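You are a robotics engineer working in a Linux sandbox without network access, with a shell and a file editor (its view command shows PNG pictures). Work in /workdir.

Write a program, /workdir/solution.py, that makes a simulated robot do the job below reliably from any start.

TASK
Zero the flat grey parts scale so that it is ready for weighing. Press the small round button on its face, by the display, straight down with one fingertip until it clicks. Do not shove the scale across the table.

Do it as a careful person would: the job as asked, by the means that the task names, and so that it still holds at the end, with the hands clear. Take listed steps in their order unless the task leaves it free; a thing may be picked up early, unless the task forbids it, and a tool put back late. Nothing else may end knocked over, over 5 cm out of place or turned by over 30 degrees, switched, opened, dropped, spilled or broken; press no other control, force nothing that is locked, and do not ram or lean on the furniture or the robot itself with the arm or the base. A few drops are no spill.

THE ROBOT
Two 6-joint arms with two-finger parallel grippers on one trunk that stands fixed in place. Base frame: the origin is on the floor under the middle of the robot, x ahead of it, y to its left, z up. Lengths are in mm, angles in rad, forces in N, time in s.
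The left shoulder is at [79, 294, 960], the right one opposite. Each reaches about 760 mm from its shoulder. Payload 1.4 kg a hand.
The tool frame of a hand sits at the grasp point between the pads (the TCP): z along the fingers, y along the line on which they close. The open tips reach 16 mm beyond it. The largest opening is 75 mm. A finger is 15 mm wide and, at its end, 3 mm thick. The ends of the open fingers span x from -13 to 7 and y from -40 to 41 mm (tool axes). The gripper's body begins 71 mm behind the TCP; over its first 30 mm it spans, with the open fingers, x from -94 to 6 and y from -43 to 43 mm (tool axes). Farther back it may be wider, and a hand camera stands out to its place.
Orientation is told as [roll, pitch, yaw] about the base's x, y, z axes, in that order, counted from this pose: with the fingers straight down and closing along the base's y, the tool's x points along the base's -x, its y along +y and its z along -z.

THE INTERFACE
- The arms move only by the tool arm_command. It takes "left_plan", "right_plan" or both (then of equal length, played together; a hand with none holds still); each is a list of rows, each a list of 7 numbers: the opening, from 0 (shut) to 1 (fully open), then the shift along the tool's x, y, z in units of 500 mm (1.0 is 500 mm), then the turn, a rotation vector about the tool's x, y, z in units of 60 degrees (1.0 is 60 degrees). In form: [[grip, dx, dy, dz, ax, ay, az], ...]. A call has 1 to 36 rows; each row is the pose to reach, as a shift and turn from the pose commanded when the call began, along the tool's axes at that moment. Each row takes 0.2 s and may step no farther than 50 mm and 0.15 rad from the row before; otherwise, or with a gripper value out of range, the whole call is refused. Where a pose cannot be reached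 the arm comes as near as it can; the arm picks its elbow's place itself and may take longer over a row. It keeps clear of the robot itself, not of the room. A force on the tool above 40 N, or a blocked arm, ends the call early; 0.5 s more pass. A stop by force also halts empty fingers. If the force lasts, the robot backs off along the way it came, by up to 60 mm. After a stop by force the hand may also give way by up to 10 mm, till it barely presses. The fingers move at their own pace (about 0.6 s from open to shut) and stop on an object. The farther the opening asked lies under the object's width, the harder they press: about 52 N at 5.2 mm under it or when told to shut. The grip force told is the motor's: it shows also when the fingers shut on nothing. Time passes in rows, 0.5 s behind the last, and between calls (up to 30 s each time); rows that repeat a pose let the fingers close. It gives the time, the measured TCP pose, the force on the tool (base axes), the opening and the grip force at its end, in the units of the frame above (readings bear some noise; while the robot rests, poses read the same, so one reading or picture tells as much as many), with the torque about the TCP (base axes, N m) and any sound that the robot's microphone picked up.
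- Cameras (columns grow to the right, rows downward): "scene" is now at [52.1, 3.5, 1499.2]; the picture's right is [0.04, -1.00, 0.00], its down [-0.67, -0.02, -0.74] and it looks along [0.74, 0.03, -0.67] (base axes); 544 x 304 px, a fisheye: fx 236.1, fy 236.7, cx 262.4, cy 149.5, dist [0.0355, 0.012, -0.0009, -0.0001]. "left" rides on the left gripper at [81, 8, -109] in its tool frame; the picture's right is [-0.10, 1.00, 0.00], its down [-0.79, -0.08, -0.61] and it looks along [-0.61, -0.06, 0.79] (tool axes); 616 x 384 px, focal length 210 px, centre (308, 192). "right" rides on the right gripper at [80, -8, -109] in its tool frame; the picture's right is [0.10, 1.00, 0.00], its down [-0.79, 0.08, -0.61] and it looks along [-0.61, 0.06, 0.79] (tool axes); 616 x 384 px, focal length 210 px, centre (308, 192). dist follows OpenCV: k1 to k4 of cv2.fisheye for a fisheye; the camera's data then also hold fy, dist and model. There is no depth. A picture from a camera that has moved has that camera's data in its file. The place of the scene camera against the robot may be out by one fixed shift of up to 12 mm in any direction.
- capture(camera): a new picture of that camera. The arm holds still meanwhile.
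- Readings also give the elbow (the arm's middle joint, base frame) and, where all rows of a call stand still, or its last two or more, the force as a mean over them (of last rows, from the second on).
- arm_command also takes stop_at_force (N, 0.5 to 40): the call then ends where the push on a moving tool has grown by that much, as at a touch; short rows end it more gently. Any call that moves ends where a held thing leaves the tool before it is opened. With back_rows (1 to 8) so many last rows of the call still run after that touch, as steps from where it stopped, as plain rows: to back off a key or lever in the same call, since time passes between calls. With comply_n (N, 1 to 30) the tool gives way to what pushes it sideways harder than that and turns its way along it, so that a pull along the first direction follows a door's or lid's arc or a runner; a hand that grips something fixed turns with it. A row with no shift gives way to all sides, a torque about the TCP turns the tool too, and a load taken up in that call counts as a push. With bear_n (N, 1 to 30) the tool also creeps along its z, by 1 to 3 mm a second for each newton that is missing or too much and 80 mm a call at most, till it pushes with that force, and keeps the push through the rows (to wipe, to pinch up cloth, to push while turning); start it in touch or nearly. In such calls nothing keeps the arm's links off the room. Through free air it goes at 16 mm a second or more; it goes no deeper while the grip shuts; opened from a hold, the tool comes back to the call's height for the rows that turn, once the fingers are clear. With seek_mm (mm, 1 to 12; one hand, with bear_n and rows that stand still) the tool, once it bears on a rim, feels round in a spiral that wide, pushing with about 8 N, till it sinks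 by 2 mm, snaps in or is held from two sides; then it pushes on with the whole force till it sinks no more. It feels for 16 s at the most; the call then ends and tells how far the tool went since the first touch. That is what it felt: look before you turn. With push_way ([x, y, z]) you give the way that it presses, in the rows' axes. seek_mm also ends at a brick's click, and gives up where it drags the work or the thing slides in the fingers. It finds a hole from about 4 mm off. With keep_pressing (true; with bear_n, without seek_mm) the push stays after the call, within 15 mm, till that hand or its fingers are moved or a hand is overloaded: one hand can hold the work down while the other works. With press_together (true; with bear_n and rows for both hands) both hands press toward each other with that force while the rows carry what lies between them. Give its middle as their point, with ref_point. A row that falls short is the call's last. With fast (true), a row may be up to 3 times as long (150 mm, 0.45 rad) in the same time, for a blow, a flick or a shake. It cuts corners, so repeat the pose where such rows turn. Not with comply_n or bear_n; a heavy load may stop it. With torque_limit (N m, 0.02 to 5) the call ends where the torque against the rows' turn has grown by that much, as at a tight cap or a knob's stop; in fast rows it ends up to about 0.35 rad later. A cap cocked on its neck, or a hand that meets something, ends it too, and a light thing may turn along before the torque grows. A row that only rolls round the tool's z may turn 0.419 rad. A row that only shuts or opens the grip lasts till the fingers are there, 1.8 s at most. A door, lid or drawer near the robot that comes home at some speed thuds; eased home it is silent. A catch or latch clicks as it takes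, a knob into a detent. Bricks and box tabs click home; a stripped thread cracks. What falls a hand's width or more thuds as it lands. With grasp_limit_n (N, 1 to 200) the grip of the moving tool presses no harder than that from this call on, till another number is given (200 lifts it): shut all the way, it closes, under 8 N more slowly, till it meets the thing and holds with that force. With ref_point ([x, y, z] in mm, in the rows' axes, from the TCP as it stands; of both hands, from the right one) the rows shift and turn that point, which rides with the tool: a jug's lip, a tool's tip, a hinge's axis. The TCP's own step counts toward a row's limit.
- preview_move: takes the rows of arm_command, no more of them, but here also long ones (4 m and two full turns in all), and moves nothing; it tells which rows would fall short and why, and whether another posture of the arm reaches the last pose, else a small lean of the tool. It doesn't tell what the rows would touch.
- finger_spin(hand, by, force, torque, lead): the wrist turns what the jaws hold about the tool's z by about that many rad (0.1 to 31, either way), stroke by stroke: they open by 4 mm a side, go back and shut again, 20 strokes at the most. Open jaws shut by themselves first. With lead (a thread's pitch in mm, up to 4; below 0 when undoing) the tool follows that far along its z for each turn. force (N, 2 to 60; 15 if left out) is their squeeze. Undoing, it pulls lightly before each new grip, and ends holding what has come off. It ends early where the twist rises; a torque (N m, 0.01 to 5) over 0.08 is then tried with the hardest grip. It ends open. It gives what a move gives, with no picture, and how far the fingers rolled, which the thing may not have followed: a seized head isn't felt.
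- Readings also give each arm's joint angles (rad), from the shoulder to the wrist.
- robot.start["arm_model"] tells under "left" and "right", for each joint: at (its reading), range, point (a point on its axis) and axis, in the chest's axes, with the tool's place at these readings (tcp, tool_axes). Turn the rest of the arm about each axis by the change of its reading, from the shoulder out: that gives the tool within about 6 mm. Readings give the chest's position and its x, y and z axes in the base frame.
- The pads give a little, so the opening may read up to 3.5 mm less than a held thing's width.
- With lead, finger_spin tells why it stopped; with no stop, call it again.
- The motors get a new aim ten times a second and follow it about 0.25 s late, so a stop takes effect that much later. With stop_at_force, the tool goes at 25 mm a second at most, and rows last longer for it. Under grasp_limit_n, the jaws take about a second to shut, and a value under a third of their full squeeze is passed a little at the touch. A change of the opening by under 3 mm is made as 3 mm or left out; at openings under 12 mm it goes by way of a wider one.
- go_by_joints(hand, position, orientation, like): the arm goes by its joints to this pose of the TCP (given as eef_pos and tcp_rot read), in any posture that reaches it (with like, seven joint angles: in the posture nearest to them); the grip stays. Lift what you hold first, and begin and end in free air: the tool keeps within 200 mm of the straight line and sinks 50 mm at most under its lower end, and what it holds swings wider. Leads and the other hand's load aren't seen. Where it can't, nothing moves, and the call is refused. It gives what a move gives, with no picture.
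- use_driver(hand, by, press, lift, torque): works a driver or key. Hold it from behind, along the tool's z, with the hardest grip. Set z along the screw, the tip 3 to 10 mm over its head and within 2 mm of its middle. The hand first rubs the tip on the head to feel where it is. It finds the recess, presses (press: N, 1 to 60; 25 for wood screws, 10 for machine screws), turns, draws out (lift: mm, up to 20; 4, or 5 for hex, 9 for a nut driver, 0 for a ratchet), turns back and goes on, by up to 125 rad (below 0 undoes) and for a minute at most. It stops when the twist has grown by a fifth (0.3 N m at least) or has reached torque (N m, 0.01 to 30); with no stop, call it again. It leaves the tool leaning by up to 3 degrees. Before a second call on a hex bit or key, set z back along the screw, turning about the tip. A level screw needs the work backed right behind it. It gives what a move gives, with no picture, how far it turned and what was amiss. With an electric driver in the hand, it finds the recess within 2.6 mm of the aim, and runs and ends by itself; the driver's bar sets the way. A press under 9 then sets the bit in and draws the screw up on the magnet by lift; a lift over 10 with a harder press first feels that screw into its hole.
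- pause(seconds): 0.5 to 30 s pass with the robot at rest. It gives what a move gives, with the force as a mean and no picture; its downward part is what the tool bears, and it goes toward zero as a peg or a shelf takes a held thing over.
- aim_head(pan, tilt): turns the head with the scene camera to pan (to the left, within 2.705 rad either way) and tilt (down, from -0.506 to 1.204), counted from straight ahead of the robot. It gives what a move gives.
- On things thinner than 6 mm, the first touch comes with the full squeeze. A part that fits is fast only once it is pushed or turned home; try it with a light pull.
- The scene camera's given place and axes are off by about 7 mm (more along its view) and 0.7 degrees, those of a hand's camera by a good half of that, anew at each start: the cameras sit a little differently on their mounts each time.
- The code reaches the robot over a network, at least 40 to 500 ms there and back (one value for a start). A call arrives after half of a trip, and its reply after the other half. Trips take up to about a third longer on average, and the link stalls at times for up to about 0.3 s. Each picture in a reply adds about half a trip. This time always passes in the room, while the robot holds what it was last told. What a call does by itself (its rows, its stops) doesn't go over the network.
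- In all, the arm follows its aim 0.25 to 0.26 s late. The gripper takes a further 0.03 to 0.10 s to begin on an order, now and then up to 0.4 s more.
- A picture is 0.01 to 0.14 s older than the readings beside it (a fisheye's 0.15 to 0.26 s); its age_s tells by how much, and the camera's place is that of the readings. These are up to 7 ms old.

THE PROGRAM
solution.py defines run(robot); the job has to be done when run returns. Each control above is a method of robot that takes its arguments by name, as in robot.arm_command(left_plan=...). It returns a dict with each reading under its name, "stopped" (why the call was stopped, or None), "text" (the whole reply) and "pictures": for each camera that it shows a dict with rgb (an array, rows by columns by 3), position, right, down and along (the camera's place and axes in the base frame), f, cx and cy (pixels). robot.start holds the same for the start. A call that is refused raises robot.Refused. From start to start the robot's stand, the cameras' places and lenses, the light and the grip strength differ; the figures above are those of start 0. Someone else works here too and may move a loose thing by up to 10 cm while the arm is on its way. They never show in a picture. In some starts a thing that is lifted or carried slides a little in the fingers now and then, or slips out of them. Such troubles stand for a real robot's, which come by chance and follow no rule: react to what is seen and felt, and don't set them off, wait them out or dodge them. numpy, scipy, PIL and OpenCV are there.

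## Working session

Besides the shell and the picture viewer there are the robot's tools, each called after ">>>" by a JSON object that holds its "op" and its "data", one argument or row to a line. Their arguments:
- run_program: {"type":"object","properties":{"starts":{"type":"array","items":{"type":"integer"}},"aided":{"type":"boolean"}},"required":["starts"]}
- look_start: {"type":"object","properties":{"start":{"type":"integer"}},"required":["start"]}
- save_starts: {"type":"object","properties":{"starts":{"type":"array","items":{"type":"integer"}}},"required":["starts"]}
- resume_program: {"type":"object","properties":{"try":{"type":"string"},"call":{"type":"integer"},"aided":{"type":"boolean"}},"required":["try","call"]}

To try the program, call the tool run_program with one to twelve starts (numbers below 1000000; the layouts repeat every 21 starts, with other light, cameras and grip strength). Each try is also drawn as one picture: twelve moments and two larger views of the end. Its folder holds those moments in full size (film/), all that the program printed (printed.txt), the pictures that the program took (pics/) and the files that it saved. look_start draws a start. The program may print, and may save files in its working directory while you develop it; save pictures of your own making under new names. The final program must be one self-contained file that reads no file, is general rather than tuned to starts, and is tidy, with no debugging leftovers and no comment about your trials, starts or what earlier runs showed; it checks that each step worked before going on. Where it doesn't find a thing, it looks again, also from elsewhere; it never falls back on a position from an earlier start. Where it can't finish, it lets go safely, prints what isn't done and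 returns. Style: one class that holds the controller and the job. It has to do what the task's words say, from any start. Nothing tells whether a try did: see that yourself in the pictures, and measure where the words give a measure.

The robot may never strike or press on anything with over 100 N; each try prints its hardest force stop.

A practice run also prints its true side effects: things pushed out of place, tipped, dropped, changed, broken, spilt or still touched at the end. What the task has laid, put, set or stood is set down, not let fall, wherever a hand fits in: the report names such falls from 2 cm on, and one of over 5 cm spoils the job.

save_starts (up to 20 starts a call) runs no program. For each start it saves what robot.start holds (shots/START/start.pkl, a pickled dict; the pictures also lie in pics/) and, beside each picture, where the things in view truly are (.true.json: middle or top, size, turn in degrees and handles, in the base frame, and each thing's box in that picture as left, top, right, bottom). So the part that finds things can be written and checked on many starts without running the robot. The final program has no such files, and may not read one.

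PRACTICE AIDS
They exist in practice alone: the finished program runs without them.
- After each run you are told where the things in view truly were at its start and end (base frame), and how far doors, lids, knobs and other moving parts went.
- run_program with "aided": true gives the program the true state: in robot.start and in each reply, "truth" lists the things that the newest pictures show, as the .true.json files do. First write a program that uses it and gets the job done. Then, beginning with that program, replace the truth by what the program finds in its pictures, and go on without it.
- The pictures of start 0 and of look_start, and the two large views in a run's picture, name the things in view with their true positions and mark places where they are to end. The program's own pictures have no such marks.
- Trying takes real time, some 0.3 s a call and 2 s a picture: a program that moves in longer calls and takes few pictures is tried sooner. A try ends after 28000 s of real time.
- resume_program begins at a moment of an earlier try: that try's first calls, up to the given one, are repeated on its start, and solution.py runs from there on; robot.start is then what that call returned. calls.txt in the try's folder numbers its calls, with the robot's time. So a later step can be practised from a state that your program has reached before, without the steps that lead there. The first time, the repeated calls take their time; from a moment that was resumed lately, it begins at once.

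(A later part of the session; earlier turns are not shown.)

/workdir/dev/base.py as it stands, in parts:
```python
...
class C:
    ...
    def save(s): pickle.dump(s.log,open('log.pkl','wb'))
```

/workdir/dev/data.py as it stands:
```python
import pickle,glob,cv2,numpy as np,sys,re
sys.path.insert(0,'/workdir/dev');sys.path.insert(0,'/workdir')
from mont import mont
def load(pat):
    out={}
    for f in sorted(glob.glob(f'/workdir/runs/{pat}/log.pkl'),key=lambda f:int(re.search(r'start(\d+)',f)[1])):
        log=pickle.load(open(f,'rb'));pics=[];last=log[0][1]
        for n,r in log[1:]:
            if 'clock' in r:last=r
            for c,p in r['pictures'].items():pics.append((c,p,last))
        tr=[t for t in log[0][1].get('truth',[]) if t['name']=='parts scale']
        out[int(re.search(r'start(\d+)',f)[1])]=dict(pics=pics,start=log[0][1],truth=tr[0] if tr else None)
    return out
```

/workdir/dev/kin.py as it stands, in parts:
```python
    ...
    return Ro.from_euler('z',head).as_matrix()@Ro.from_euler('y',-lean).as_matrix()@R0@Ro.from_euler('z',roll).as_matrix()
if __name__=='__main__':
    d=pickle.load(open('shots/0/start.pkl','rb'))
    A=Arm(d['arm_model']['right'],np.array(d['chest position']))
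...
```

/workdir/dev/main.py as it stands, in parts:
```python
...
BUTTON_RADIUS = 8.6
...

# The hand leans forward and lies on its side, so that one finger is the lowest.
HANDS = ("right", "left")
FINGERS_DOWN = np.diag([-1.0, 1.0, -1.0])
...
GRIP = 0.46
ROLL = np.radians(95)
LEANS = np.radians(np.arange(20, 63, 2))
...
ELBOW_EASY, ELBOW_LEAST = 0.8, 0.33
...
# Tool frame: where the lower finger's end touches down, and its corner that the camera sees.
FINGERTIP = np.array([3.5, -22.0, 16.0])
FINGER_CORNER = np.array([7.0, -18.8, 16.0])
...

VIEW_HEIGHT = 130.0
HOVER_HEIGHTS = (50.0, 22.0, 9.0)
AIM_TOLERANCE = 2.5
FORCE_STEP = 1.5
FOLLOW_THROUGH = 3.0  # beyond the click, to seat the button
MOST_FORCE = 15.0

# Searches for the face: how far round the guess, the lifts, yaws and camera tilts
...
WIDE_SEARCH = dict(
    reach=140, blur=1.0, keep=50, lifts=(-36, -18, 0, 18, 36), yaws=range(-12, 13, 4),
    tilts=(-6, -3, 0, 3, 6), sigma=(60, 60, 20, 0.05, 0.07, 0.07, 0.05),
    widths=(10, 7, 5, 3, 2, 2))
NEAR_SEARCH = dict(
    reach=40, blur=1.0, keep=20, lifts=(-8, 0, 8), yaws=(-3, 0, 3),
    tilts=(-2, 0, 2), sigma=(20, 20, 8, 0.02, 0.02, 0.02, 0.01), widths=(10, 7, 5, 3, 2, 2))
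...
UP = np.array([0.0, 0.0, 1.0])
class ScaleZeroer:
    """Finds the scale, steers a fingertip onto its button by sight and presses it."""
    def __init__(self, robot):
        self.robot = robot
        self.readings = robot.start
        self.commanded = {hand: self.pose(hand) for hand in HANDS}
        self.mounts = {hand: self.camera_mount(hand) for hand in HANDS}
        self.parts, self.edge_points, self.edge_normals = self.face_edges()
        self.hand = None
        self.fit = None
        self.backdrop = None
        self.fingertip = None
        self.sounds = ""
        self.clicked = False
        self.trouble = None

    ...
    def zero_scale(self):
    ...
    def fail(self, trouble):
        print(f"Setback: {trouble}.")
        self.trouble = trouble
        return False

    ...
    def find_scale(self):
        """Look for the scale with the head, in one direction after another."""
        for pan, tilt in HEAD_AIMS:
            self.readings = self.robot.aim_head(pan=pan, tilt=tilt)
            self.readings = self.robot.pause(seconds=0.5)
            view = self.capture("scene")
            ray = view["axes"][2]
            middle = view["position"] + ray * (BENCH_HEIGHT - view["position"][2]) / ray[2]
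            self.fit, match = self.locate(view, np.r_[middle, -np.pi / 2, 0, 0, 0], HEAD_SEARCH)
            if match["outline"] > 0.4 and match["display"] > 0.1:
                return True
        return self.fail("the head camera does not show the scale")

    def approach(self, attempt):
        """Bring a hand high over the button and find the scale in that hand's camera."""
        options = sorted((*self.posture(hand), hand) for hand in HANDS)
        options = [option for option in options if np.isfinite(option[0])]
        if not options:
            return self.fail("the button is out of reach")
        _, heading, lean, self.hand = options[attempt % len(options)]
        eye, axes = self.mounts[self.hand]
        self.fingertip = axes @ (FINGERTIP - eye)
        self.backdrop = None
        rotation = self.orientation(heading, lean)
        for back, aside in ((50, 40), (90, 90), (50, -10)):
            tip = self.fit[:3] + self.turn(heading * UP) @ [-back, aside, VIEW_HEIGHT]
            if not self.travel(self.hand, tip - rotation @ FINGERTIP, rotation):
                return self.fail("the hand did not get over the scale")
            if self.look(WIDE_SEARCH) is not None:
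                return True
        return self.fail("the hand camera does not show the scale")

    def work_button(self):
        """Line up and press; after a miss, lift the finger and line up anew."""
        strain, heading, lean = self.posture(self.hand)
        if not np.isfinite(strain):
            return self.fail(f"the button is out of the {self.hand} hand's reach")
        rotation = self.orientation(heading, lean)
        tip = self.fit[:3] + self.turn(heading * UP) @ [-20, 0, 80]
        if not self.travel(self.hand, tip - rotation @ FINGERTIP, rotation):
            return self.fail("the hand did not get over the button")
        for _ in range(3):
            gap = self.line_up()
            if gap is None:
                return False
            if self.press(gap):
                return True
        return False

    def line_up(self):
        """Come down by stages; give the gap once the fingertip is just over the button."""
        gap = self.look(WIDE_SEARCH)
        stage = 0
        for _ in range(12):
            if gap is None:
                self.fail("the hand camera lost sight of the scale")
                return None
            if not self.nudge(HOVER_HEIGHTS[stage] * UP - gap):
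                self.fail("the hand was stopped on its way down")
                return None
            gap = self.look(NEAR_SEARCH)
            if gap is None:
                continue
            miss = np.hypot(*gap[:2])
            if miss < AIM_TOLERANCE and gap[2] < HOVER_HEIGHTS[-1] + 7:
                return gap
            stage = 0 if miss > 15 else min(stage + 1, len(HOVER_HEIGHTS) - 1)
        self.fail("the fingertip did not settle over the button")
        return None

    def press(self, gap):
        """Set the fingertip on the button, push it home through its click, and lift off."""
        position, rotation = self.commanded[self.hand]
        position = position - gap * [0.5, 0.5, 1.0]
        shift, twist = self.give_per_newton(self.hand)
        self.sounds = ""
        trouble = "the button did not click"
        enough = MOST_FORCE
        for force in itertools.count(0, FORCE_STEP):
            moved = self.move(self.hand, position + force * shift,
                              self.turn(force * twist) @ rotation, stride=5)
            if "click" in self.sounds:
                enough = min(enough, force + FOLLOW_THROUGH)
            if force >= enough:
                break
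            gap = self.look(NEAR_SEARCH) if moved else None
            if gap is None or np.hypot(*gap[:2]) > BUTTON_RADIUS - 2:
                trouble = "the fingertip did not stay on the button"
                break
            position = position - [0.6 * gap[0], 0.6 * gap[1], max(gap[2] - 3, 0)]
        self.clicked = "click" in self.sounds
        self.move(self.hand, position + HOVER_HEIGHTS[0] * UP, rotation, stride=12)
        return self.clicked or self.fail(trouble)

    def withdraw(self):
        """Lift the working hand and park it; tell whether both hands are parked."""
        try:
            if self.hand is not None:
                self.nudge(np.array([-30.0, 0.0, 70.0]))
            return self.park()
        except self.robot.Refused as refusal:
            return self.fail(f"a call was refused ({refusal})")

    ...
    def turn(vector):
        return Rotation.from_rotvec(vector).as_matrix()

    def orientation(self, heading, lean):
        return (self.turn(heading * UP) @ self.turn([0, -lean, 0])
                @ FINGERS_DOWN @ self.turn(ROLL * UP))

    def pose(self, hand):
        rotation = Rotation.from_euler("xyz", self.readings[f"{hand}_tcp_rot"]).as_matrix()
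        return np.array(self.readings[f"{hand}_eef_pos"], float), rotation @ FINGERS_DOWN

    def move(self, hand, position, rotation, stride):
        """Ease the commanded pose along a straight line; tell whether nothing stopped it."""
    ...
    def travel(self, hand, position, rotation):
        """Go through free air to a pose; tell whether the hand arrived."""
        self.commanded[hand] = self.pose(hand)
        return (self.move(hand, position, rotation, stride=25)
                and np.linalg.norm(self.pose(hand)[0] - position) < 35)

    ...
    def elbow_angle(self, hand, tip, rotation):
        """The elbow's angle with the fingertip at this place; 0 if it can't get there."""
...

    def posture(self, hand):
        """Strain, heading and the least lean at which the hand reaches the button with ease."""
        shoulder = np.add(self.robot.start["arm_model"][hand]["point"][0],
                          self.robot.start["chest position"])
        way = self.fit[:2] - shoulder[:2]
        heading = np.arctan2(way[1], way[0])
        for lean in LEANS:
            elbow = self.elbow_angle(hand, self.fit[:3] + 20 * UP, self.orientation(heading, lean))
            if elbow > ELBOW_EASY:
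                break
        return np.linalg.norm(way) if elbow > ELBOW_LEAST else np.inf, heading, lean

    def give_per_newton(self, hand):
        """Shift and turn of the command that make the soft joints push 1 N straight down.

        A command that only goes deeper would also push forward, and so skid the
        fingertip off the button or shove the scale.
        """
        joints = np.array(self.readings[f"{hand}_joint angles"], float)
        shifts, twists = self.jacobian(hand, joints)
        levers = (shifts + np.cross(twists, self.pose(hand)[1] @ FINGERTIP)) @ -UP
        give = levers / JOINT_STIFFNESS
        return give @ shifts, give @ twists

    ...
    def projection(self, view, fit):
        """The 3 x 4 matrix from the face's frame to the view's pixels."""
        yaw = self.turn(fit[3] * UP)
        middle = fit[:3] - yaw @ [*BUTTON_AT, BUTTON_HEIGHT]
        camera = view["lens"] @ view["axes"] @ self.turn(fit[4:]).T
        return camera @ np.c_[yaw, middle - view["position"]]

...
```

```bash
cd /workdir && cp dev/main.py dev/main_v1.py && python3 - <<'EOF'
s=open('dev/main.py').read()
def rep(a,b):
    global s
    assert s.count(a)==1,(s.count(a),a)
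    s=s.replace(a,b)
rep('''# The hand leans forward and lies on its side, so that one finger is the lowest.
''','''# The hand leans forward and lies on its side, so that one corner of one finger is the lowest.
''')
rep('ROLL = np.radians(95)','ROLL = np.radians(86)')
rep('FINGERTIP = np.array([3.5, -22.0, 16.0])','FINGERTIP = np.array([4.0, -21.0, 18.0])')
rep('''FORCE_STEP = 1.5
FOLLOW_THROUGH = 3.0  # beyond the click, to seat the button
MOST_FORCE = 15.0
''','''PRESS_FORCES = (3.0, 4.5, 6.0, 7.5, 9.0)
''')
rep('''        self.fit = None
''','''        self.fit = None
        self.target = None  # where the fingertip is read to be when it is truly on the button
''')
rep('''            if match["outline"] > 0.4 and match["display"] > 0.1:
                return True
''','''            if match["outline"] > 0.4 and match["display"] > 0.1:
                self.target = self.fit[:3]
                return True
''')
a=s.index('    def approach(');b=s.index('    def line_up(')
s=s[:a]+'''    def approach(self, attempt):
        """Bring a hand high over the button and find the scale in that hand's camera."""
        hands = [hand for hand in HANDS if self.posture(hand) is not None]
        if not hands:
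            return self.fail("the button is out of reach")
        hands.sort(key=lambda hand: np.linalg.norm(self.way_to_button(hand)))
        self.hand = hands[attempt % len(hands)]
        eye, axes = self.mounts[self.hand]
        self.fingertip = axes @ (FINGERTIP - eye)
        self.backdrop = None
        for offset in VIEWPOINTS:
            if not self.hover(offset):
                return False
            if self.look(WIDE_SEARCH) is not None:
                return True
        return self.fail("the hand camera does not show the scale")

    def hover(self, offset):
        """Take up the pressing posture, with the fingertip ahead, left and up of the button."""
        rotation = self.posture(self.hand)
        if rotation is None:
            return self.fail(f"the button is out of the {self.hand} hand's reach")
        tip = self.target + self.heading(self.hand) @ offset
        return (self.travel(self.hand, tip - rotation @ FINGERTIP, rotation)
                or self.fail("the hand did not get over the button"))

    def work_button(self):
        """Line up and press; after a miss, lift the finger and line up anew."""
        for _ in range(2):
            gap = self.line_up() if self.hover(LINE_UP_FROM) else None
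            if gap is None or self.press(gap):
                return

'''+s[b:]
rep('''VIEW_HEIGHT = 130.0
''','''VIEWPOINTS = ((-50, 40, 130), (-90, 90, 130), (-50, -10, 130))
LINE_UP_FROM = (-20, 10, 80)
''')
a=s.index('    def press(');b=s.index('    def withdraw(')
s=s[:a]+'''    def press(self, gap):
        """Push the button down by steps of force, one step beyond its click, and lift off."""
        position, rotation = self.commanded[self.hand]
        position = position - gap * [0.5, 0.5, 1.0]
        shift, twist = self.give_per_newton(self.hand)
        self.sounds = ""
        trouble = "the button did not click"
        for force in PRESS_FORCES:
            last = "click" in self.sounds
            moved = self.move(self.hand, position + force * shift,
                              self.turn(force * twist) @ rotation, stride=2)
            if last:
                break
            gap = self.look(NEAR_SEARCH) if moved else None
            if gap is None or np.hypot(*gap[:2]) > BUTTON_RADIUS - 2:
                trouble = "the fingertip did not stay on the button"
                break
            position = position - [0.6 * gap[0], 0.6 * gap[1], max(gap[2] - 3, 0)]
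        self.clicked = "click" in self.sounds
        self.move(self.hand, position + HOVER_HEIGHTS[0] * UP, rotation, stride=12)
        return self.clicked or self.fail(trouble)

'''+s[b:]
rep('''    def orientation(self, heading, lean):
        return (self.turn(heading * UP) @ self.turn([0, -lean, 0])
                @ FINGERS_DOWN @ self.turn(ROLL * UP))

''','')
a=s.index('    def posture(');b=s.index('    def give_per_newton(')
s=s[:a]+'''    def way_to_button(self, hand):
        """The level way from the hand's shoulder to the button."""
        shoulder = self.robot.start["arm_model"][hand]["point"][0]
        return (self.target - self.robot.start["chest position"] - shoulder)[:2]

    def heading(self, hand):
        ahead, left = self.way_to_button(hand)
        return self.turn(np.arctan2(left, ahead) * UP)

    def posture(self, hand):
        """The most upright orientation that reaches the button with ease; None if none does."""
        facing = self.turn(-self.fit[4:]) @ self.heading(hand)
        for lean in LEANS:
            rotation = facing @ self.turn([0, -lean, 0]) @ FINGERS_DOWN @ self.turn(ROLL * UP)
            elbow = self.elbow_angle(hand, self.target + 20 * UP, rotation)
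            if elbow > ELBOW_EASY:
                break
        return rotation if elbow > ELBOW_LEAST else None

'''+s[b:]
open('dev/main.py','w').write(s)
EOF
cat > dev/map.py <<'EOF'


class Dbg(ScaleZeroer):
    off=np.zeros(3);now=None
    def listen(s,r):
        t=[x['now'] for x in r.get('truth',[]) if 'now' in x]
        if 'clock' not in r: s.now=t
        return super().listen(r)
    def look(s,x):
        g=super().look(x);s.raw=g
        return None if g is None else g-s.off
    def work_button(s):
        s.hover(LINE_UP_FROM);H=s.heading(s.hand)
        print(s.hand,'lean',np.degrees(np.arccos(-(s.turn(s.fit[4:])@s.pose(s.hand)[1])[2,2])).round())
        f=lambda:None if s.raw is None else (H.T@s.raw).round(1).tolist()
        for a,b,forces in OFFS:
            s.off=H@[a,b,0]
            gap=s.line_up()
            if gap is None: continue
            out=[(a,b),'elb',s.readings[s.hand+'_joint angles'][3],'hover',f()]
            position, rot = s.commanded[s.hand]
            position = position - gap * [0.5, 0.5, 1.0]
            shift, twist = s.give_per_newton(s.hand)
            for F in forces:
                s.sounds=''
                s.move(s.hand, position + F * shift, s.turn(F * twist) @ rot, stride=2)
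                gap=s.look(NEAR_SEARCH);R=s.turn(s.fit[4:])@s.pose(s.hand)[1]
                out+=['\n   ' if len(forces)>2 else '|',F,f(),s.now,s.sounds,'tilt %.1f lean %.1f'%(np.degrees(np.arcsin(R[2,0])),np.degrees(np.arccos(-R[2,2]))),'b',s.fit[:3].round(1).tolist()]
                if gap is None:break
                position = position - [0.6 * gap[0], 0.6 * gap[1], max(gap[2] - 3, 0)]
            s.sounds=''
            s.move(s.hand, position + 45 * UP, rot, stride=12)
            s.look(NEAR_SEARCH)
            print(*out,'lift',f(),s.sounds)
            if s.raw is None or s.raw[2]<4: break
        s.clicked=True
OFFS=[(0,0,(3,4.5))]*3+[(0,0,(3,4.5,6,7.5,9))]
def run(robot):Dbg(robot).zero_scale()
EOF
cat dev/main.py dev/map.py > solution.py
```

```text
(no output)
```

>>> {"op": "run_program", "data": {
  "starts": [3,10,13,9,24,45],
  "aided": true
}}

```text
start 3: the program ran to its end; ended at 116 s after 68 calls; force stops 0; side effects: scale on the floor; scale was pushed out of place; scale was dropped, not set down; picture: runs/012_start3/film.png
truly, at the start (base frame, mm): parts scale middle [800.0, 55.0, 776.0], turned -90.0 degrees
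truly, at the end (base frame, mm): parts scale tare button middle [316.0, 768.0, 26.0], slid to -0.0 (shut 0.0, open 2.0); parts scale middle [328.0, 667.0, 16.0], turned 155.0 degrees
truly, parts that move: parts scale tare button slides from 0 (shut) to 2 (open) mm: -0 at the start, -0 to 2 on the way, -0 at the end
left lean 56.0
(0, 0) elb 0.857 hover [-0.1, -0.2, 8.2] | 3 [1.0, 0.1, -2.0] [1.2] click tilt -3.2 lean 57.8 b [707.5, 1.1, 789.5] | 4.5 [1.6, 0.1, -3.2] [2.0]  tilt -3.0 lean 58.0 b [707.9, 1.6, 789.0] lift [-8.9, -0.2, 15.9] 
(0, 0) elb 0.852 hover [-0.2, -0.9, 10.9] | 3 [2.5, -0.8, -1.9] [1.2] click tilt -3.3 lean 57.7 b [708.4, 2.4, 789.4] | 4.5 [3.3, -0.8, -2.9] [1.9]  tilt -3.1 lean 58.3 b [708.8, 3.3, 788.9] lift [-8.5, -0.6, 14.7] 
(0, 0) elb 0.852 hover [-0.7, -1.1, 8.0] | 3 [1.1, -0.5, -1.8] [1.2] click tilt -3.2 lean 57.4 b [709.3, 4.2, 789.3] | 4.5 [2.0, -0.4, -2.9] [1.9]  tilt -3.1 lean 58.0 b [709.1, 4.2, 788.8] lift [-8.4, 0.3, 13.1] 
(0, 0) elb 0.85 hover [0.3, 0.1, 8.5] 
    3 [1.6, 1.2, -2.1] [1.4] click tilt -3.2 lean 57.7 b [709.5, 4.1, 789.5] 
    4.5 [3.1, 1.3, -3.0] [2.0]  tilt -3.1 lean 58.2 b [708.8, 3.7, 789.0] 
    6 [3.8, 1.3, -3.2] [2.0]  tilt -3.2 lean 58.6 b [709.0, 3.2, 788.1] 
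    7.5 [5.3, 1.4, -3.2] [2.0]  tilt -3.2 lean 59.6 b [708.7, 2.3, 787.5] 
    9 [5.8, 2.4, -2.3] [2.0]  tilt -3.2 lean 60.5 b [708.4, 1.8, 786.7] lift [5.4, 1.0, -2.0] 
Done: the scale's button was pressed and clicked.

start 10: the program ran to its end; ended at 65 s after 52 calls; force stops 0; side effects: none; picture: runs/012_start10/film.png
truly, at the start (base frame, mm): parts scale tare button middle [689.0, -53.0, 780.0], slid to -0.0 (shut 0.0, open 2.0); parts scale middle [775.0, 1.0, 770.0], turned -90.0 degrees
truly, at the end (base frame, mm): parts scale middle [775.0, 1.0, 770.0], turned -90.0 degrees
truly, parts that move: parts scale tare button slides from 0 (shut) to 2 (open) mm: -0 at the start, -0 to 2 on the way, -0 at the end
right lean 39.0
Setback: the fingertip did not settle over the button.
(0, 0) elb 0.227 hover [-1.6, 0.1, 11.8] | 3 [-6.9, 1.3, -2.1] [-0.0] click tilt -2.3 lean 38.4 b [696.6, -39.6, 819.4] | 4.5 [-6.8, 36.8, -2.3] [-0.0]  tilt -1.9 lean 38.0 b [706.2, -69.4, 799.7] lift [-6.8, 36.7, -2.2] 
Done: the scale's button was pressed and clicked.

start 13: the program ran to its end; ended at 148 s after 68 calls; force stops 0; side effects: none; picture: runs/012_start13/film.png
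truly, at the start (base frame, mm): parts scale tare button middle [664.0, 2.0, 770.0], slid to -0.0 (shut 0.0, open 2.0); parts scale middle [751.0, 55.0, 760.0], turned -91.0 degrees
truly, at the end (base frame, mm): parts scale tare button middle [664.0, 2.0, 770.0], slid to -0.0 (shut 0.0, open 2.0); parts scale middle [751.0, 55.0, 760.0], turned -91.0 degrees
truly, parts that move: parts scale tare button slides from 0 (shut) to 2 (open) mm: -0 at the start, -0 to 2 on the way, -0 at the end
left lean 46.0
(0, 0) elb 0.859 hover [0.0, -1.2, 8.6] | 3 [2.4, -1.4, -2.3] [1.9] click tilt -2.4 lean 47.3 b [667.2, 7.8, 764.1] | 4.5 [3.0, -1.2, -2.6] [2.0]  tilt -2.2 lean 47.6 b [667.8, 8.4, 763.6] lift [-10.4, -0.0, 17.6] 
(0, 0) elb 0.85 hover [0.7, -0.9, 10.2] | 3 [3.1, -0.8, -2.5] [2.0] click tilt -2.2 lean 47.2 b [668.4, 9.5, 764.0] | 4.5 [4.4, -0.7, -2.5] [2.0]  tilt -2.2 lean 47.9 b [668.4, 9.6, 763.1] lift [-8.7, 0.6, 22.2] 
(0, 0) elb 0.857 hover [0.2, 0.2, 8.5] | 3 [3.0, 0.4, -2.4] [2.0] click tilt -2.3 lean 47.2 b [668.4, 9.4, 763.9] | 4.5 [3.8, 0.6, -2.5] [2.0]  tilt -2.4 lean 47.5 b [668.1, 9.2, 763.4] lift [-10.0, 1.7, 20.1] 
(0, 0) elb 0.841 hover [1.0, 0.6, 9.3] 
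    3 [2.7, 0.7, -2.2] [1.9] click, click tilt -2.3 lean 47.0 b [667.4, 7.5, 763.9] 
    4.5 [3.7, 0.8, -2.5] [2.0]  tilt -2.2 lean 47.6 b [667.0, 7.5, 763.5] 
    6 [3.8, 1.2, -2.2] [2.0]  tilt -2.1 lean 48.2 b [667.5, 7.5, 762.9] 
    7.5 [4.5, 1.3, -2.2] [2.0]  tilt -1.8 lean 48.7 b [667.7, 7.5, 762.5] 
    9 [4.7, 1.3, -2.4] [2.0]  tilt -1.8 lean 49.3 b [667.6, 7.9, 761.7] lift [-18.8, 0.3, 17.9] 
Done: the scale's button was pressed and clicked.

start 9: the program ran to its end; ended at 114 s after 68 calls; force stops 0; side effects: none; picture: runs/012_start9/film.png
truly, at the start (base frame, mm): parts scale middle [783.0, 114.0, 770.0], turned -85.0 degrees
truly, at the end (base frame, mm): parts scale tare button middle [703.0, 51.0, 780.0], slid to -0.0 (shut 0.0, open 2.0); parts scale middle [783.0, 114.0, 770.0], turned -85.0 degrees
truly, parts that move: parts scale tare button slides from 0 (shut) to 2 (open) mm: -0 at the start, -0 to 2 on the way, -0 at the end
left lean 50.0
(0, 0) elb 0.881 hover [-0.3, -0.8, 10.2] | 3 [2.3, -0.8, -2.7] [2.0] click tilt -2.9 lean 51.3 b [698.3, 36.3, 787.6] | 4.5 [4.0, -0.6, -3.0] [2.0]  tilt -2.9 lean 52.0 b [698.4, 37.2, 787.1] lift [-10.1, 0.1, 19.1] 
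(0, 0) elb 0.878 hover [0.3, -0.6, 5.2] | 3 [1.1, -0.5, -2.7] [2.0] click tilt -2.7 lean 51.2 b [698.8, 38.0, 787.3] | 4.5 [3.4, -0.5, -3.0] [2.0]  tilt -2.6 lean 51.5 b [698.7, 37.5, 786.9] lift [-7.5, -0.4, 20.7] 
(0, 0) elb 0.902 hover [-1.3, -0.8, 7.0] | 3 [2.6, -0.4, -3.0] [2.0] click tilt -2.9 lean 51.7 b [699.3, 39.1, 787.6] | 4.5 [3.9, -0.2, -3.2] [2.0]  tilt -2.8 lean 52.3 b [699.4, 39.2, 787.2] lift [-9.4, 0.8, 19.6] 
(0, 0) elb 0.892 hover [0.0, 0.2, 8.1] 
    3 [1.8, 0.1, -2.9] [2.0] click tilt -2.9 lean 51.4 b [699.2, 38.9, 787.9] 
    4.5 [4.3, 0.4, -3.0] [2.0]  tilt -2.8 lean 52.0 b [699.0, 38.6, 786.9] 
    6 [5.5, 1.1, -2.4] [2.0]  tilt -2.7 lean 53.0 b [698.9, 38.4, 786.2] 
    7.5 [6.3, 1.1, -2.5] [2.0]  tilt -2.8 lean 53.8 b [698.4, 37.8, 785.9] 
    9 [6.5, 1.2, -2.5] [2.0]  tilt -2.5 lean 54.7 b [698.1, 37.3, 784.9] lift [-20.8, 1.1, 18.5] 
Done: the scale's button was pressed and clicked.

start 24: the program ran to its end; ended at 118 s after 68 calls; force stops 0; side effects: none; picture: runs/012_start24/film.png
truly, at the start (base frame, mm): parts scale tare button middle [714.0, -1.0, 782.0], slid to -0.0 (shut 0.0, open 2.0); parts scale middle [800.0, 55.0, 772.0], turned -90.0 degrees
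truly, at the end (base frame, mm): parts scale tare button middle [714.0, -1.0, 782.0], slid to -0.0 (shut 0.0, open 2.0); parts scale middle [800.0, 55.0, 772.0], turned -90.0 degrees
truly, parts that move: parts scale tare button slides from 0 (shut) to 2 (open) mm: -0 at the start, -0 to 2 on the way, -0 at the end
right lean 57.0
(0, 0) elb 0.782 hover [-0.0, -1.0, 6.2] | 3 [2.0, -0.4, -2.8] [2.0] click tilt -3.6 lean 57.2 b [707.3, -0.2, 788.6] | 4.5 [3.7, -0.2, -2.9] [2.0]  tilt -3.5 lean 58.1 b [706.9, 0.1, 787.7] lift [-8.2, -0.4, 19.7] 
(0, 0) elb 0.761 hover [2.0, -1.1, 9.4] | 3 [3.7, -1.1, -3.1] [2.0] click tilt -3.5 lean 57.5 b [706.3, 1.7, 788.6] | 4.5 [5.2, -0.8, -3.0] [2.0]  tilt -3.6 lean 58.6 b [706.2, 2.2, 788.0] lift [-8.8, -0.9, 21.6] 
(0, 0) elb 0.796 hover [0.2, -0.6, 10.0] | 3 [3.0, 1.2, -2.8] [2.0] click tilt -3.7 lean 57.5 b [705.9, 3.0, 788.6] | 4.5 [4.0, 1.3, -2.9] [2.0]  tilt -3.7 lean 58.0 b [706.2, 2.5, 787.9] lift [-8.1, 1.3, 20.2] 
(0, 0) elb 0.775 hover [-0.2, 1.1, 5.4] 
    3 [1.8, 1.0, -2.9] [1.8] click tilt -3.7 lean 56.8 b [707.3, -0.2, 789.0] 
    4.5 [4.2, 1.6, -3.0] [2.0]  tilt -3.7 lean 58.5 b [707.1, -0.1, 788.3] 
    6 [3.6, 2.1, -2.6] [2.0]  tilt -3.6 lean 58.7 b [707.1, -0.2, 787.7] 
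    7.5 [4.2, 2.2, -2.5] [2.0]  tilt -3.5 lean 59.5 b [707.3, -0.4, 786.7] 
    9 [4.5, 2.2, -2.6] [2.0]  tilt -3.6 lean 59.9 b [707.1, -0.8, 785.7] lift [-14.8, -2.8, 22.5] 
Done: the scale's button was pressed and clicked.

start 45: the program ran to its end; ended at 130 s after 68 calls; force stops 0; side effects: none; picture: runs/012_start45/film.png
truly, at the start (base frame, mm): parts scale middle [800.0, 55.0, 769.0], turned -90.0 degrees
truly, at the end (base frame, mm): parts scale tare button middle [714.0, 0.0, 780.0], slid to -0.0 (shut 0.0, open 2.0); parts scale middle [800.0, 55.0, 769.0], turned -90.0 degrees
truly, parts that move: parts scale tare button slides from 0 (shut) to 2 (open) mm: -0 at the start, -0 to 2 on the way, -0 at the end
left lean 59.0
(0, 0) elb 0.878 hover [2.0, -1.0, 12.4] | 3 [1.7, -0.6, -2.6] [2.0] click tilt -3.5 lean 59.7 b [705.8, 7.6, 783.9] | 4.5 [2.7, -0.6, -2.8] [2.0]  tilt -3.4 lean 60.0 b [705.1, 7.0, 783.1] lift [-7.1, -1.0, 19.5] 
(0, 0) elb 0.906 hover [-0.4, -2.0, 9.4] | 3 [0.5, -1.1, -2.5] [2.0] click tilt -3.7 lean 59.7 b [706.5, 9.9, 783.7] | 4.5 [1.8, -1.0, -2.7] [2.0]  tilt -3.6 lean 60.1 b [706.7, 9.8, 783.0] lift [-7.3, 0.2, 21.4] 
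(0, 0) elb 0.901 hover [-0.3, 1.3, 8.9] | 3 [2.5, 0.8, -3.2] [1.9] click tilt -3.4 lean 59.5 b [706.5, 10.4, 784.2] | 4.5 [2.8, 1.3, -3.0] [2.0]  tilt -3.4 lean 60.2 b [706.1, 9.5, 783.4] lift [-8.4, 1.8, 19.5] 
(0, 0) elb 0.88 hover [1.6, 1.0, 10.8] 
    3 [0.9, 1.6, -2.6] [2.0] click, click tilt -3.6 lean 59.6 b [705.6, 7.1, 783.9] 
    4.5 [2.9, 1.5, -3.0] [2.0]  tilt -3.4 lean 60.0 b [705.0, 6.6, 783.1] 
    6 [3.9, 1.5, -3.1] [2.0]  tilt -3.5 lean 60.6 b [705.2, 6.2, 781.9] 
    7.5 [4.2, 1.8, -2.8] [2.0]  tilt -3.4 lean 61.3 b [704.8, 5.5, 781.3] 
    9 [5.0, 1.8, -2.8] [2.0]  tilt -3.3 lean 61.8 b [704.6, 5.3, 780.4] lift [-13.7, -1.3, 22.0] 
Done: the scale's button was pressed and clicked.
```

```bash
cd /workdir && cat runs/008_start10/dbg.txt | cut -c1-170; ls runs/012_start10/pics | grep png | tr '\n' ' '; python3 -c "
from PIL import Image
import glob
fs=sorted(glob.glob('runs/012_start10/pics/0*_right.png'))
fs=[fs[i] for i in (1,2,3,4,-3,-2)]
im=Image.new('RGB',(1232,384*3))
for i,f in enumerate(fs): im.paste(Image.open(f),((i%2)*616,(i//2)*384))
im.save('dev/v.png');print(fs)"
```

```text
right 2.0 err [ 1.3  2.  -2.2] F [1.9, 1.0, -0.4] elbow 1.777 35.1   
left 5.0 err [ 2.4 -0.4 -1.3] F [4.0, -0.3, 1.0] elbow 1.772 35.1   
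head [676.4 -46.4 793. ] [-89.5] [59. 35. 11. 41.]
posture right [666.5] [22.4 42. ]
posture left [707.] [-29.3  54. ]
right 13.9 err [-3.  -5.6  8.1] F [-7.3, -3.1, -0.7] elbow 1.133 35.1   
    gap [-78.1   8.6 130.5] b [677.2 -46.8 804.1] w [-90.9  -2.9   3.8   1.4] q [73. 39. 78. 66.] tip [  1.5  -1.1 -10.2]
posture right [667.2] [22.3 42. ]
right 17.4 err [2.7 4.3 4.7] F [-7.4, -2.0, -1.0] elbow 0.908 35.1   
    gap [-36.6   2.5  87.9] b [686.2 -55.8 802.8] w [-91.3  -2.7   4.    1.8] q [71. 42. 79. 66.] tip [ 1.2 -1.1 -9.1]
right 21.4 err [4.3 0.1 4.2] F [-5.4, -1.8, 1.1] elbow 0.391 35.1   
    gap [-15.1   8.7  49.9] b [702.8 -67.9 801.7] w [-92.3  -2.4   4.4   2.1] q [64. 39. 73. 60.] tip [ 0.8 -1.2 -8.4]
right 23.0 err [-8.6  8.9  3.7] F [-2.3, -0.1, 0.5] elbow 0.314 35.1   OOR
    gap [-14.6   9.3  48.8] b [704.7 -69.  802. ] w [-92.4  -2.4   4.4   2.1] q [63. 39. 73. 60.] tip [ 0.8 -1.2 -8.4]
right 24.7 err [-14.6   8.6  -2. ] F [-1.8, -0.3, 0.9] elbow 0.297 35.1   OOR
    gap [-14.9   9.6  48.1] b [704.9 -69.6 801.9] w [-92.4  -2.4   4.3   2.1] q [63. 41. 74. 60.] tip [ 0.8 -1.2 -8.4]
right 26.0 err [-14.5  10.   -0.8] F [-1.7, 0.0, 1.6] elbow 0.284 35.1   OOR
    gap [-13.9   8.   48.8] b [704.4 -67.6 802.3] w [-92.3  -2.4   4.3   2.1] q [64. 40. 74. 60.] tip [ 0.8 -1.2 -8.4]
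right 27.4 err [-12.9   5.   -0.9] F [-1.7, 0.0, 0.8] elbow 0.272 35.1   OOR
    gap [-10.4  -1.2  48.3] b [702.1 -61.6 803.6] w [-91.9  -2.5   4.1   2. ] q [65. 47. 77. 63.] tip [ 0.8 -1.2 -8.4]
right 28.9 err [-11.4  -1.5  19. ] F [-0.6, 0.7, -0.3] elbow 0.241 35.1   OOR
    gap [ -4.6 -19.2  40.4] b [695.1 -45.6 805.6] w [-90.7  -2.8   3.9   1.7] q [68. 57. 75. 67.] tip [ 0.8 -1.2 -8.9]
right 30.5 err [ -7.5 -17.6 -26.8] F [0.1, -0.1, -2.6] elbow 0.222 35.1   OOR
    gap [ -2.4 -18.5  34. ] b [692.1 -44.2 796.9] w [-90.6  -2.5   2.5   1.6] q [66. 57. 78. 67.] tip [ 0.8 -1.2 -8.9]
right 32.0 err [ -2.2 -16.3 -10.5] F [0.0, 0.3, -3.9] elbow 0.229 35.1   OOR
    gap [ -5.9 -17.8  27.8] b [693.7 -43.2 807.6] w [-90.7  -2.9   4.    1.7] q [63. 56. 77. 65.] tip [ 0.8 -1.2 -8.4]
right 33.6 err [ -5.9 -16.  -18. ] F [0.4, -0.8, -3.2] elbow 0.229 35.1   OOR
    gap [ -5.7 -15.8  31.7] b [693.  -43.1 806.3] w [-90.7  -2.9   3.9   1.7] q [64. 54. 79. 65.] tip [ 0.8 -1.2 -8.4]
right 35.2 err [ -6.2 -13.3 -14.3] F [-0.1, -1.0, -2.7] elbow 0.23 35.1   OOR
    gap [ -5.6 -13.8  35.4] b [693.2 -42.6 806.6] w [-90.7  -2.8   3.9   1.7] q [66. 54. 78. 66.] tip [ 0.8 -1.2 -8.4]
right 36.8 err [ -6.1 -10.1  13.1] F [-0.3, -0.3, -0.5] elbow 0.241 35.1   OOR
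    gap [ -5.9 -10.5  35.2] b [692.9 -42.2 806.3] w [-90.7  -2.8   3.8   1.7] q [62. 52. 78. 63.] tip [ 0.8 -1.2 -8.4]
right 38.5 err [-2.9 -4.6 24.4] F [-2.0, -1.8, 2.8] elbow 0.271 35.1   OOR
    gap [-1.6 -4.6 36.1] b [693.  -41.4 806.4] w [-90.6  -2.9   3.9   1.6] q [61. 49. 73. 61.] tip [ 0.8 -1.2 -8.4]
right 42.1 err [ -2.4   4.5 -18.1] F [7.9, 3.0, 0.2] elbow 0.71 35.1   
right 47.0 err [-0.4  2.6  5.2] F [2.8, 0.5, 0.9] elbow 1.766 35.1   
head [676.5 -46.  792.9] [-89.7] [60. 36. 10. 41.]
posture right [666.8] [22.4 42. ]
posture left [706.9] [-29.3  54. ]
left 57.2 err [-5.3 -0.1  7.7] F [-3.9, 2.3, 0.8] elbow 1.225 35.1   
    gap [-41.7  70.2 143.2] b [686.2 -56.9 786.4] w [-90.1  -0.    2.    0.4] q [69. 74. 82. 73.] tip [ 0.  0. -0.]
posture left [720.7] [-29.7  58. ]
left 60.9 err [3.3 0.6 1.6] F [-7.2, 5.5, 1.1] elbow 0.99 35.1   
    gap [-17.   11.3  78.3] b [685.7 -58.8 787.5] w [-90.2   0.1   1.7   0.5] q [70. 76. 82. 74.] tip [-2.4 -1.2  0. ]
left 64.4 err [3.6 0.  3.1] F [-7.7, 6.3, 0.9] elbow 0.777 35.1   
    gap [ 0.6 -0.9 51.2] b [685.8 -58.1 787.3] w [-90.2   0.3   1.7   0.5] q [68. 76. 82. 74.] tip [-2.5 -1.2  0.2]
left 66.7 err [ 4.3 -0.2  5.2] F [1.1, -0.8, 0.6] elbow 0.787 35.1   
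    gap [-0.  -0.5 24.1] b [686.2 -57.8 787.1] w [-90.1   0.3   1.8   0.5] q [64. 75. 83. 71.] tip [-2.5 -1.2  0.2]
left 68.8 err [ 4.  -0.1  3.9] F [-3.4, 1.8, 1.7] elbow 0.791 35.1   
    gap [-0.8 -0.2  7.6] b [686.3 -57.6 787.3] w [-90.    0.3   1.8   0.5] q [58. 74. 69. 65.] tip [-2.6 -1.2  0.1]
PRESS
left 71.0 err [ 2.9 -0.2  3.8] F [-4.6, 4.2, 2.0] elbow 0.791 35.1   
    gap [-1.7  0.6  0.6] b [685.8 -57.8 787.3] w [-90.    0.2   1.8   0.5] q [56. 75. 68. 64.] tip [-2.3 -1.2 -0.7]
left 73.3 err [ 7.9 -2.8 16.9] F [-7.6, 5.3, 4.0] elbow 0.766 34.7  click 
    gap [ 0.9 -0.5 -0.6] b [686.1 -57.9 786.7] w [-90.1   0.2   1.7   0.5] q [56. 74. 58. 61.] tip [-2.3 -1.2 -0.7]
left 75.8 err [13.2 -5.2 29.5] F [-5.3, 3.6, 4.0] elbow 0.775 34.7   
    gap [ 1.9 -1.1 -2.1] b [686.2 -58.2 786.4] w [-90.1   0.2   1.5   0.5] q [55. 75. 51. 59.] tip [-2.3 -1.2 -0.7]
left 78.1 err [18.4 -7.8 43.7] F [-3.1, 3.3, 5.8] elbow 0.778 34.7   
    gap [ 2.2 -1.2 -2.1] b [686.  -58.1 785.6] w [-90.1   0.2   1.4   0.5] q [55. 75. 51. 59.] tip [-2.3 -1.2 -0.7]
left 81.3 err [  0.    1.6 -19.5] F [-0.1, 0.7, -1.2] elbow 0.803 35.1   
left 84.3 err [  5.4   0.7 -16.5] F [5.7, -3.5, -1.3] elbow 0.974 35.1   
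left 90.5 err [-0.9 -0.2  4.9] F [3.2, -0.5, 1.5] elbow 1.77 35.1   
000_left.png 000_right.png 000_scene.png 006_scene.png 009_right.png 011_right.png 014_right.png 016_right.png 018_right.png 020_right.png 023_right.png 025_right.png 027_right.png 029_right.png 032_right.png 034_right.png 036_right.png 038_right.png 039_right.png 042_right.png 044_right.png 047_right.png 049_right.png 051_right.png 054_right.png 056_right.png 059_right.png ['runs/012_start10/pics/009_right.png', 'runs/012_start10/pics/011_right.png', 'runs/012_start10/pics/014_right.png', 'runs/012_start10/pics/016_right.png', 'runs/012_start10/pics/054_right.png', 'runs/012_start10/pics/056_right.png']
```

View /workdir/dev/v.png

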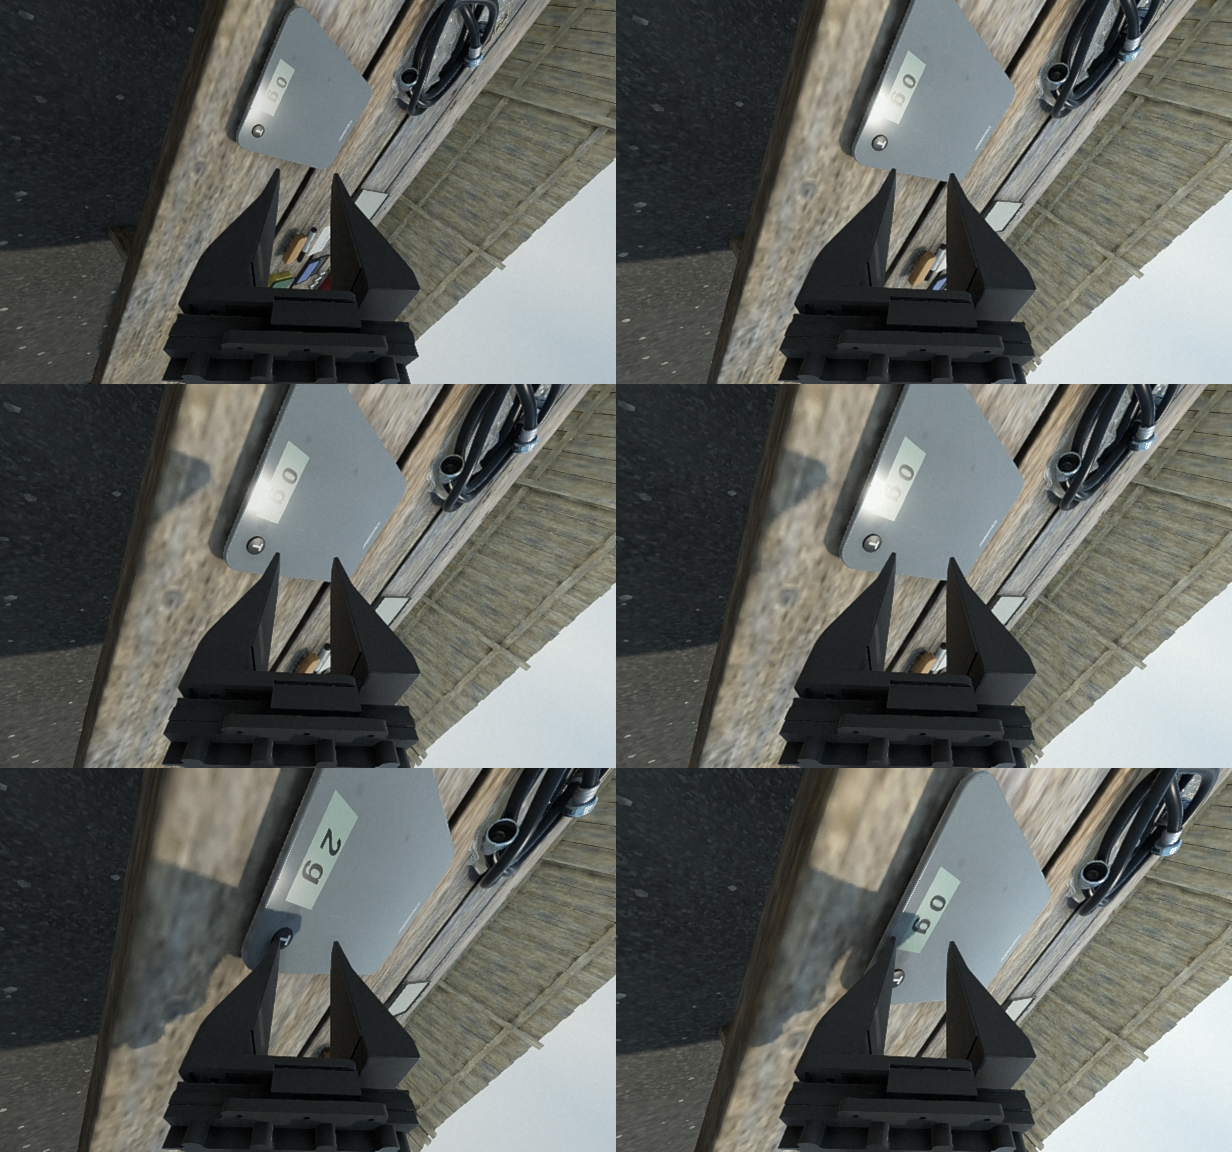

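```bash
cd /workdir && cat dev/t8.py | head -50; cat runs/012_start10/pics/054_right.json; ls runs/012_start10; cat shots/3/pics/*scene*.true.json
```

```text
import sys,time,json;sys.path.insert(0,'dev')
from data import *
from main import *
np.set_printoptions(suppress=True,linewidth=220,precision=1)
class Rb:
    def capture(s,camera):return {'pictures':{camera:s.pic}}
Q=lambda m:(np.array(list(m.values()))*100).round()
for k in range(0,40):
    rb=Rb();rb.start=pickle.load(open(f'shots/{k}/start.pkl','rb'));z=ScaleZeroer(rb);rb.pic=rb.start['pictures']['scene']
    tr=json.load(open(f'shots/{k}/pics/000_scene.true.json'))['things'][-1];yaw=np.radians(tr['yaw']);b=tr['centre']+z.turn(yaw*UP)@[54.7,-86,11.6]
    v=z.capture('scene');f,m=z.locate(v,np.r_[750,0,780,-np.pi/2,0,0,0],HEAD_SEARCH)
    l,t,r,bt=tr['box'];rgb=rb.pic['rgb'].copy();mask=np.zeros(rgb.shape[:2],'u1');mask[t-3:bt+6,l-3:r+4]=1;rb.pic['rgb']=cv2.inpaint(rgb,mask,3,cv2.INPAINT_TELEA)
    f2,m2=z.locate(z.capture('scene'),np.r_[850,0,780,-np.pi/2,0,0,0],HEAD_SEARCH)
    print(k,(f[:3]-b).round(),round(np.degrees(f[3]-yaw)),Q(m),'  neg',f2[:3].round(),Q(m2))
{"position": [601.6, 3.9, 914.8], "right": [0.5951, 0.388, 0.7038], "down": [-0.0372, -0.8616, 0.5063], "along": [0.8027, -0.3276, -0.4983], "f": 210.0, "cx": 308.0, "cy": 192.0, "age_s": 0.093}calls.txt
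film
film.png
pics
printed.txt
solution.py
{"time_s": 0.0, "things": [{"name": "parts scale", "centre": [800.0, 55.0, 776.0], "size": [170.0, 220.0, 18.0], "yaw": -90.0, "tilt": 0, "foot_top_z": [767.0, 785.0], "box": [137, 201, 183, 246]}]}
```

```bash
cd /workdir && for d in runs/008_*; do echo $d; grep gap $d/dbg.txt | sed 's/.* b \[\([^]]*\)\].*/\1/' | tr '\n' ';'; echo; done; nproc
```

```text
runs/008_start1
681.7 -97.7 787.9;684.2 -99.3 788.1;682.3 -96.8 788.2;682.8 -96.4 787.7;682.6 -96.9 787.7;682.5 -96.8 787.7;682.6 -97.1 787.3;682.9 -98.3 786.6;683.  -98.9 786.3;
runs/008_start10
677.2 -46.8 804.1;686.2 -55.8 802.8;702.8 -67.9 801.7;704.7 -69.  802. ;704.9 -69.6 801.9;704.4 -67.6 802.3;702.1 -61.6 803.6;695.1 -45.6 805.6;692.1 -44.2 796.9;693.7 -43.2 807.6;693.  -43.1 806.3;693.2 -42.6 806.6;692.9 -42.2 806.3;693.  -41.4 806.4;686.2 -56.9 786.4;685.7 -58.8 787.5;685.8 -58.1 787.3;686.2 -57.8 787.1;686.3 -57.6 787.3;685.8 -57.8 787.3;686.1 -57.9 786.7;686.2 -58.2 786.4;686.  -58.1 785.6;
runs/008_start11
681.3 -84.1 800.3;684.2 -87.3 800.8;687.7 -81.7 800.6;688.5 -80.6 800.2;688.1 -78.  800.4;688.2 -76.1 800.6;688.  -77.  801.1;688.  -76.7 801. ;688.5 -76.3 800.7;688.4 -76.4 799.5;689.6 -75.6 799.4;690.8 -75.6 798.4;
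runs/008_start12
696.9  16.1 792.2;695.1  13.9 792.1;695.2  14.2 792.6;695.3  14.9 792.1;695.2  15.3 792. ;695.3  15.5 791.9;694.9  15.1 791.4;694.9  15.2 790.9;694.7  15.2 790.4;694.4  15.3 789.5;
runs/008_start13
666.5   9.2 764.7;666.7   5.6 765.4;666.8   6.4 765.6;667.4   7.5 764.2;667.5   7.7 764.5;667.7   7.8 764.5;668.    8.7 763.4;668.1   9.4 763.2;
runs/008_start2
692.5 -11.6 790.9;694.4 -14.3 791.9;694.3 -14.7 792.3;694.1 -14.5 792.3;694.1 -14.2 792.1;694.1 -14.4 792.5;693.9 -14.  792.1;693.6 -14.2 791.1;693.6 -13.9 790.5;
runs/008_start3
709.4   7.3 794.6;707.5   3.6 792.4;707.5   3.4 791.7;707.6   3.5 791. ;707.7   3.3 791.6;708.9   3.6 792.5;708.4   3.2 792.2;708.    3.  790.8;707.8   2.7 789.9;707.8   2.6 789.4;
runs/008_start5
703.7  33.  769. ;703.   31.9 766.8;700.8  32.8 768.1;701.   32.1 767.8;701.7  32.1 767.6;701.6  32.  767.6;701.6  32.  767. ;701.5  31.6 766.7;701.6  32.  766.5;702.   33.  765.8;
runs/008_start6
684.  -64.3 795. ;685.2 -70.5 795. ;686.4 -72.1 794.8;685.6 -73.1 794.9;685.4 -72.8 795.1;685.3 -72.8 795. ;685.1 -71.6 794.1;684.9 -72.1 793.5;684.9 -72.  793. ;
runs/008_start7
670.8 -90.6 784.6;672.4 -94.9 784.5;672.7 -96.3 784.4;672.3 -96.4 784.4;671.9 -96.5 784.5;671.9 -96.1 784.4;671.6 -95.4 784. ;671.5 -95.1 783.4;671.3 -94.7 782.6;
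2
```

```bash
cd /workdir && cat > dev/disp.py <<'EOF'
import sys,glob,json,pickle,re;sys.path.insert(0,'dev')
from main import *
from PIL import Image
class Rb:
    def capture(s,camera):return {'pictures':{camera:s.pic}}
rb=Rb();rb.start=pickle.load(open('shots/0/start.pkl','rb'));z=ScaleZeroer(rb)
def load(f):
    p=json.load(open(f[:-4]+'.json'));p['rgb']=np.array(Image.open(f).convert('RGB'));rb.pic=p;return z.capture('x'),p['rgb']
if __name__=='__main__':
  rows=[]
  for d in sorted(glob.glob(f'runs/{sys.argv[1]}_*'),key=lambda d:int(d.split('start')[1])):
    L=pickle.load(open(d+'/looks.pkl','rb'));fs=[f for f in sorted(glob.glob(d+'/pics/*.png')) if '/000_' not in f]
    assert len(L)==len(fs),(d,len(L),len(fs))
    row=np.zeros((52,130*11,3),'u1');i=0
    for l,f in list(zip(L,fs))[-11:]:
        if 'scene' in f:continue
        v,rgb=load(f);G=np.array([[1,0,-50],[0,-1,-60],[0,0,0],[0,0,1]])
        row[:50,i*130:i*130+128]=cv2.warpPerspective(rgb,z.projection(v,l['fit'])@G,(128,50),flags=cv2.INTER_CUBIC|cv2.WARP_INVERSE_MAP);i+=1
    cv2.putText(row,d.split('start')[1],(0,11),0,.4,(255,0,0));rows.append(row)
  Image.fromarray(np.vstack(rows)).save('dev/v.png')
EOF
python3 dev/disp.py 008; python3 -c "
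from PIL import Image
import glob
fs=sorted(glob.glob('runs/012_start10/pics/0*_right.png'))[-8:]+sorted(glob.glob('runs/011_start4/pics/*_right.png'))[3:19]
im=Image.new('RGB',(180*8,200*3))
for i,f in enumerate(fs): im.paste(Image.open(f).crop((200,0,380,200)),((i%8)*180,(i//8)*200))
im.save('dev/v2.png')"
```

```text
(no output)
```

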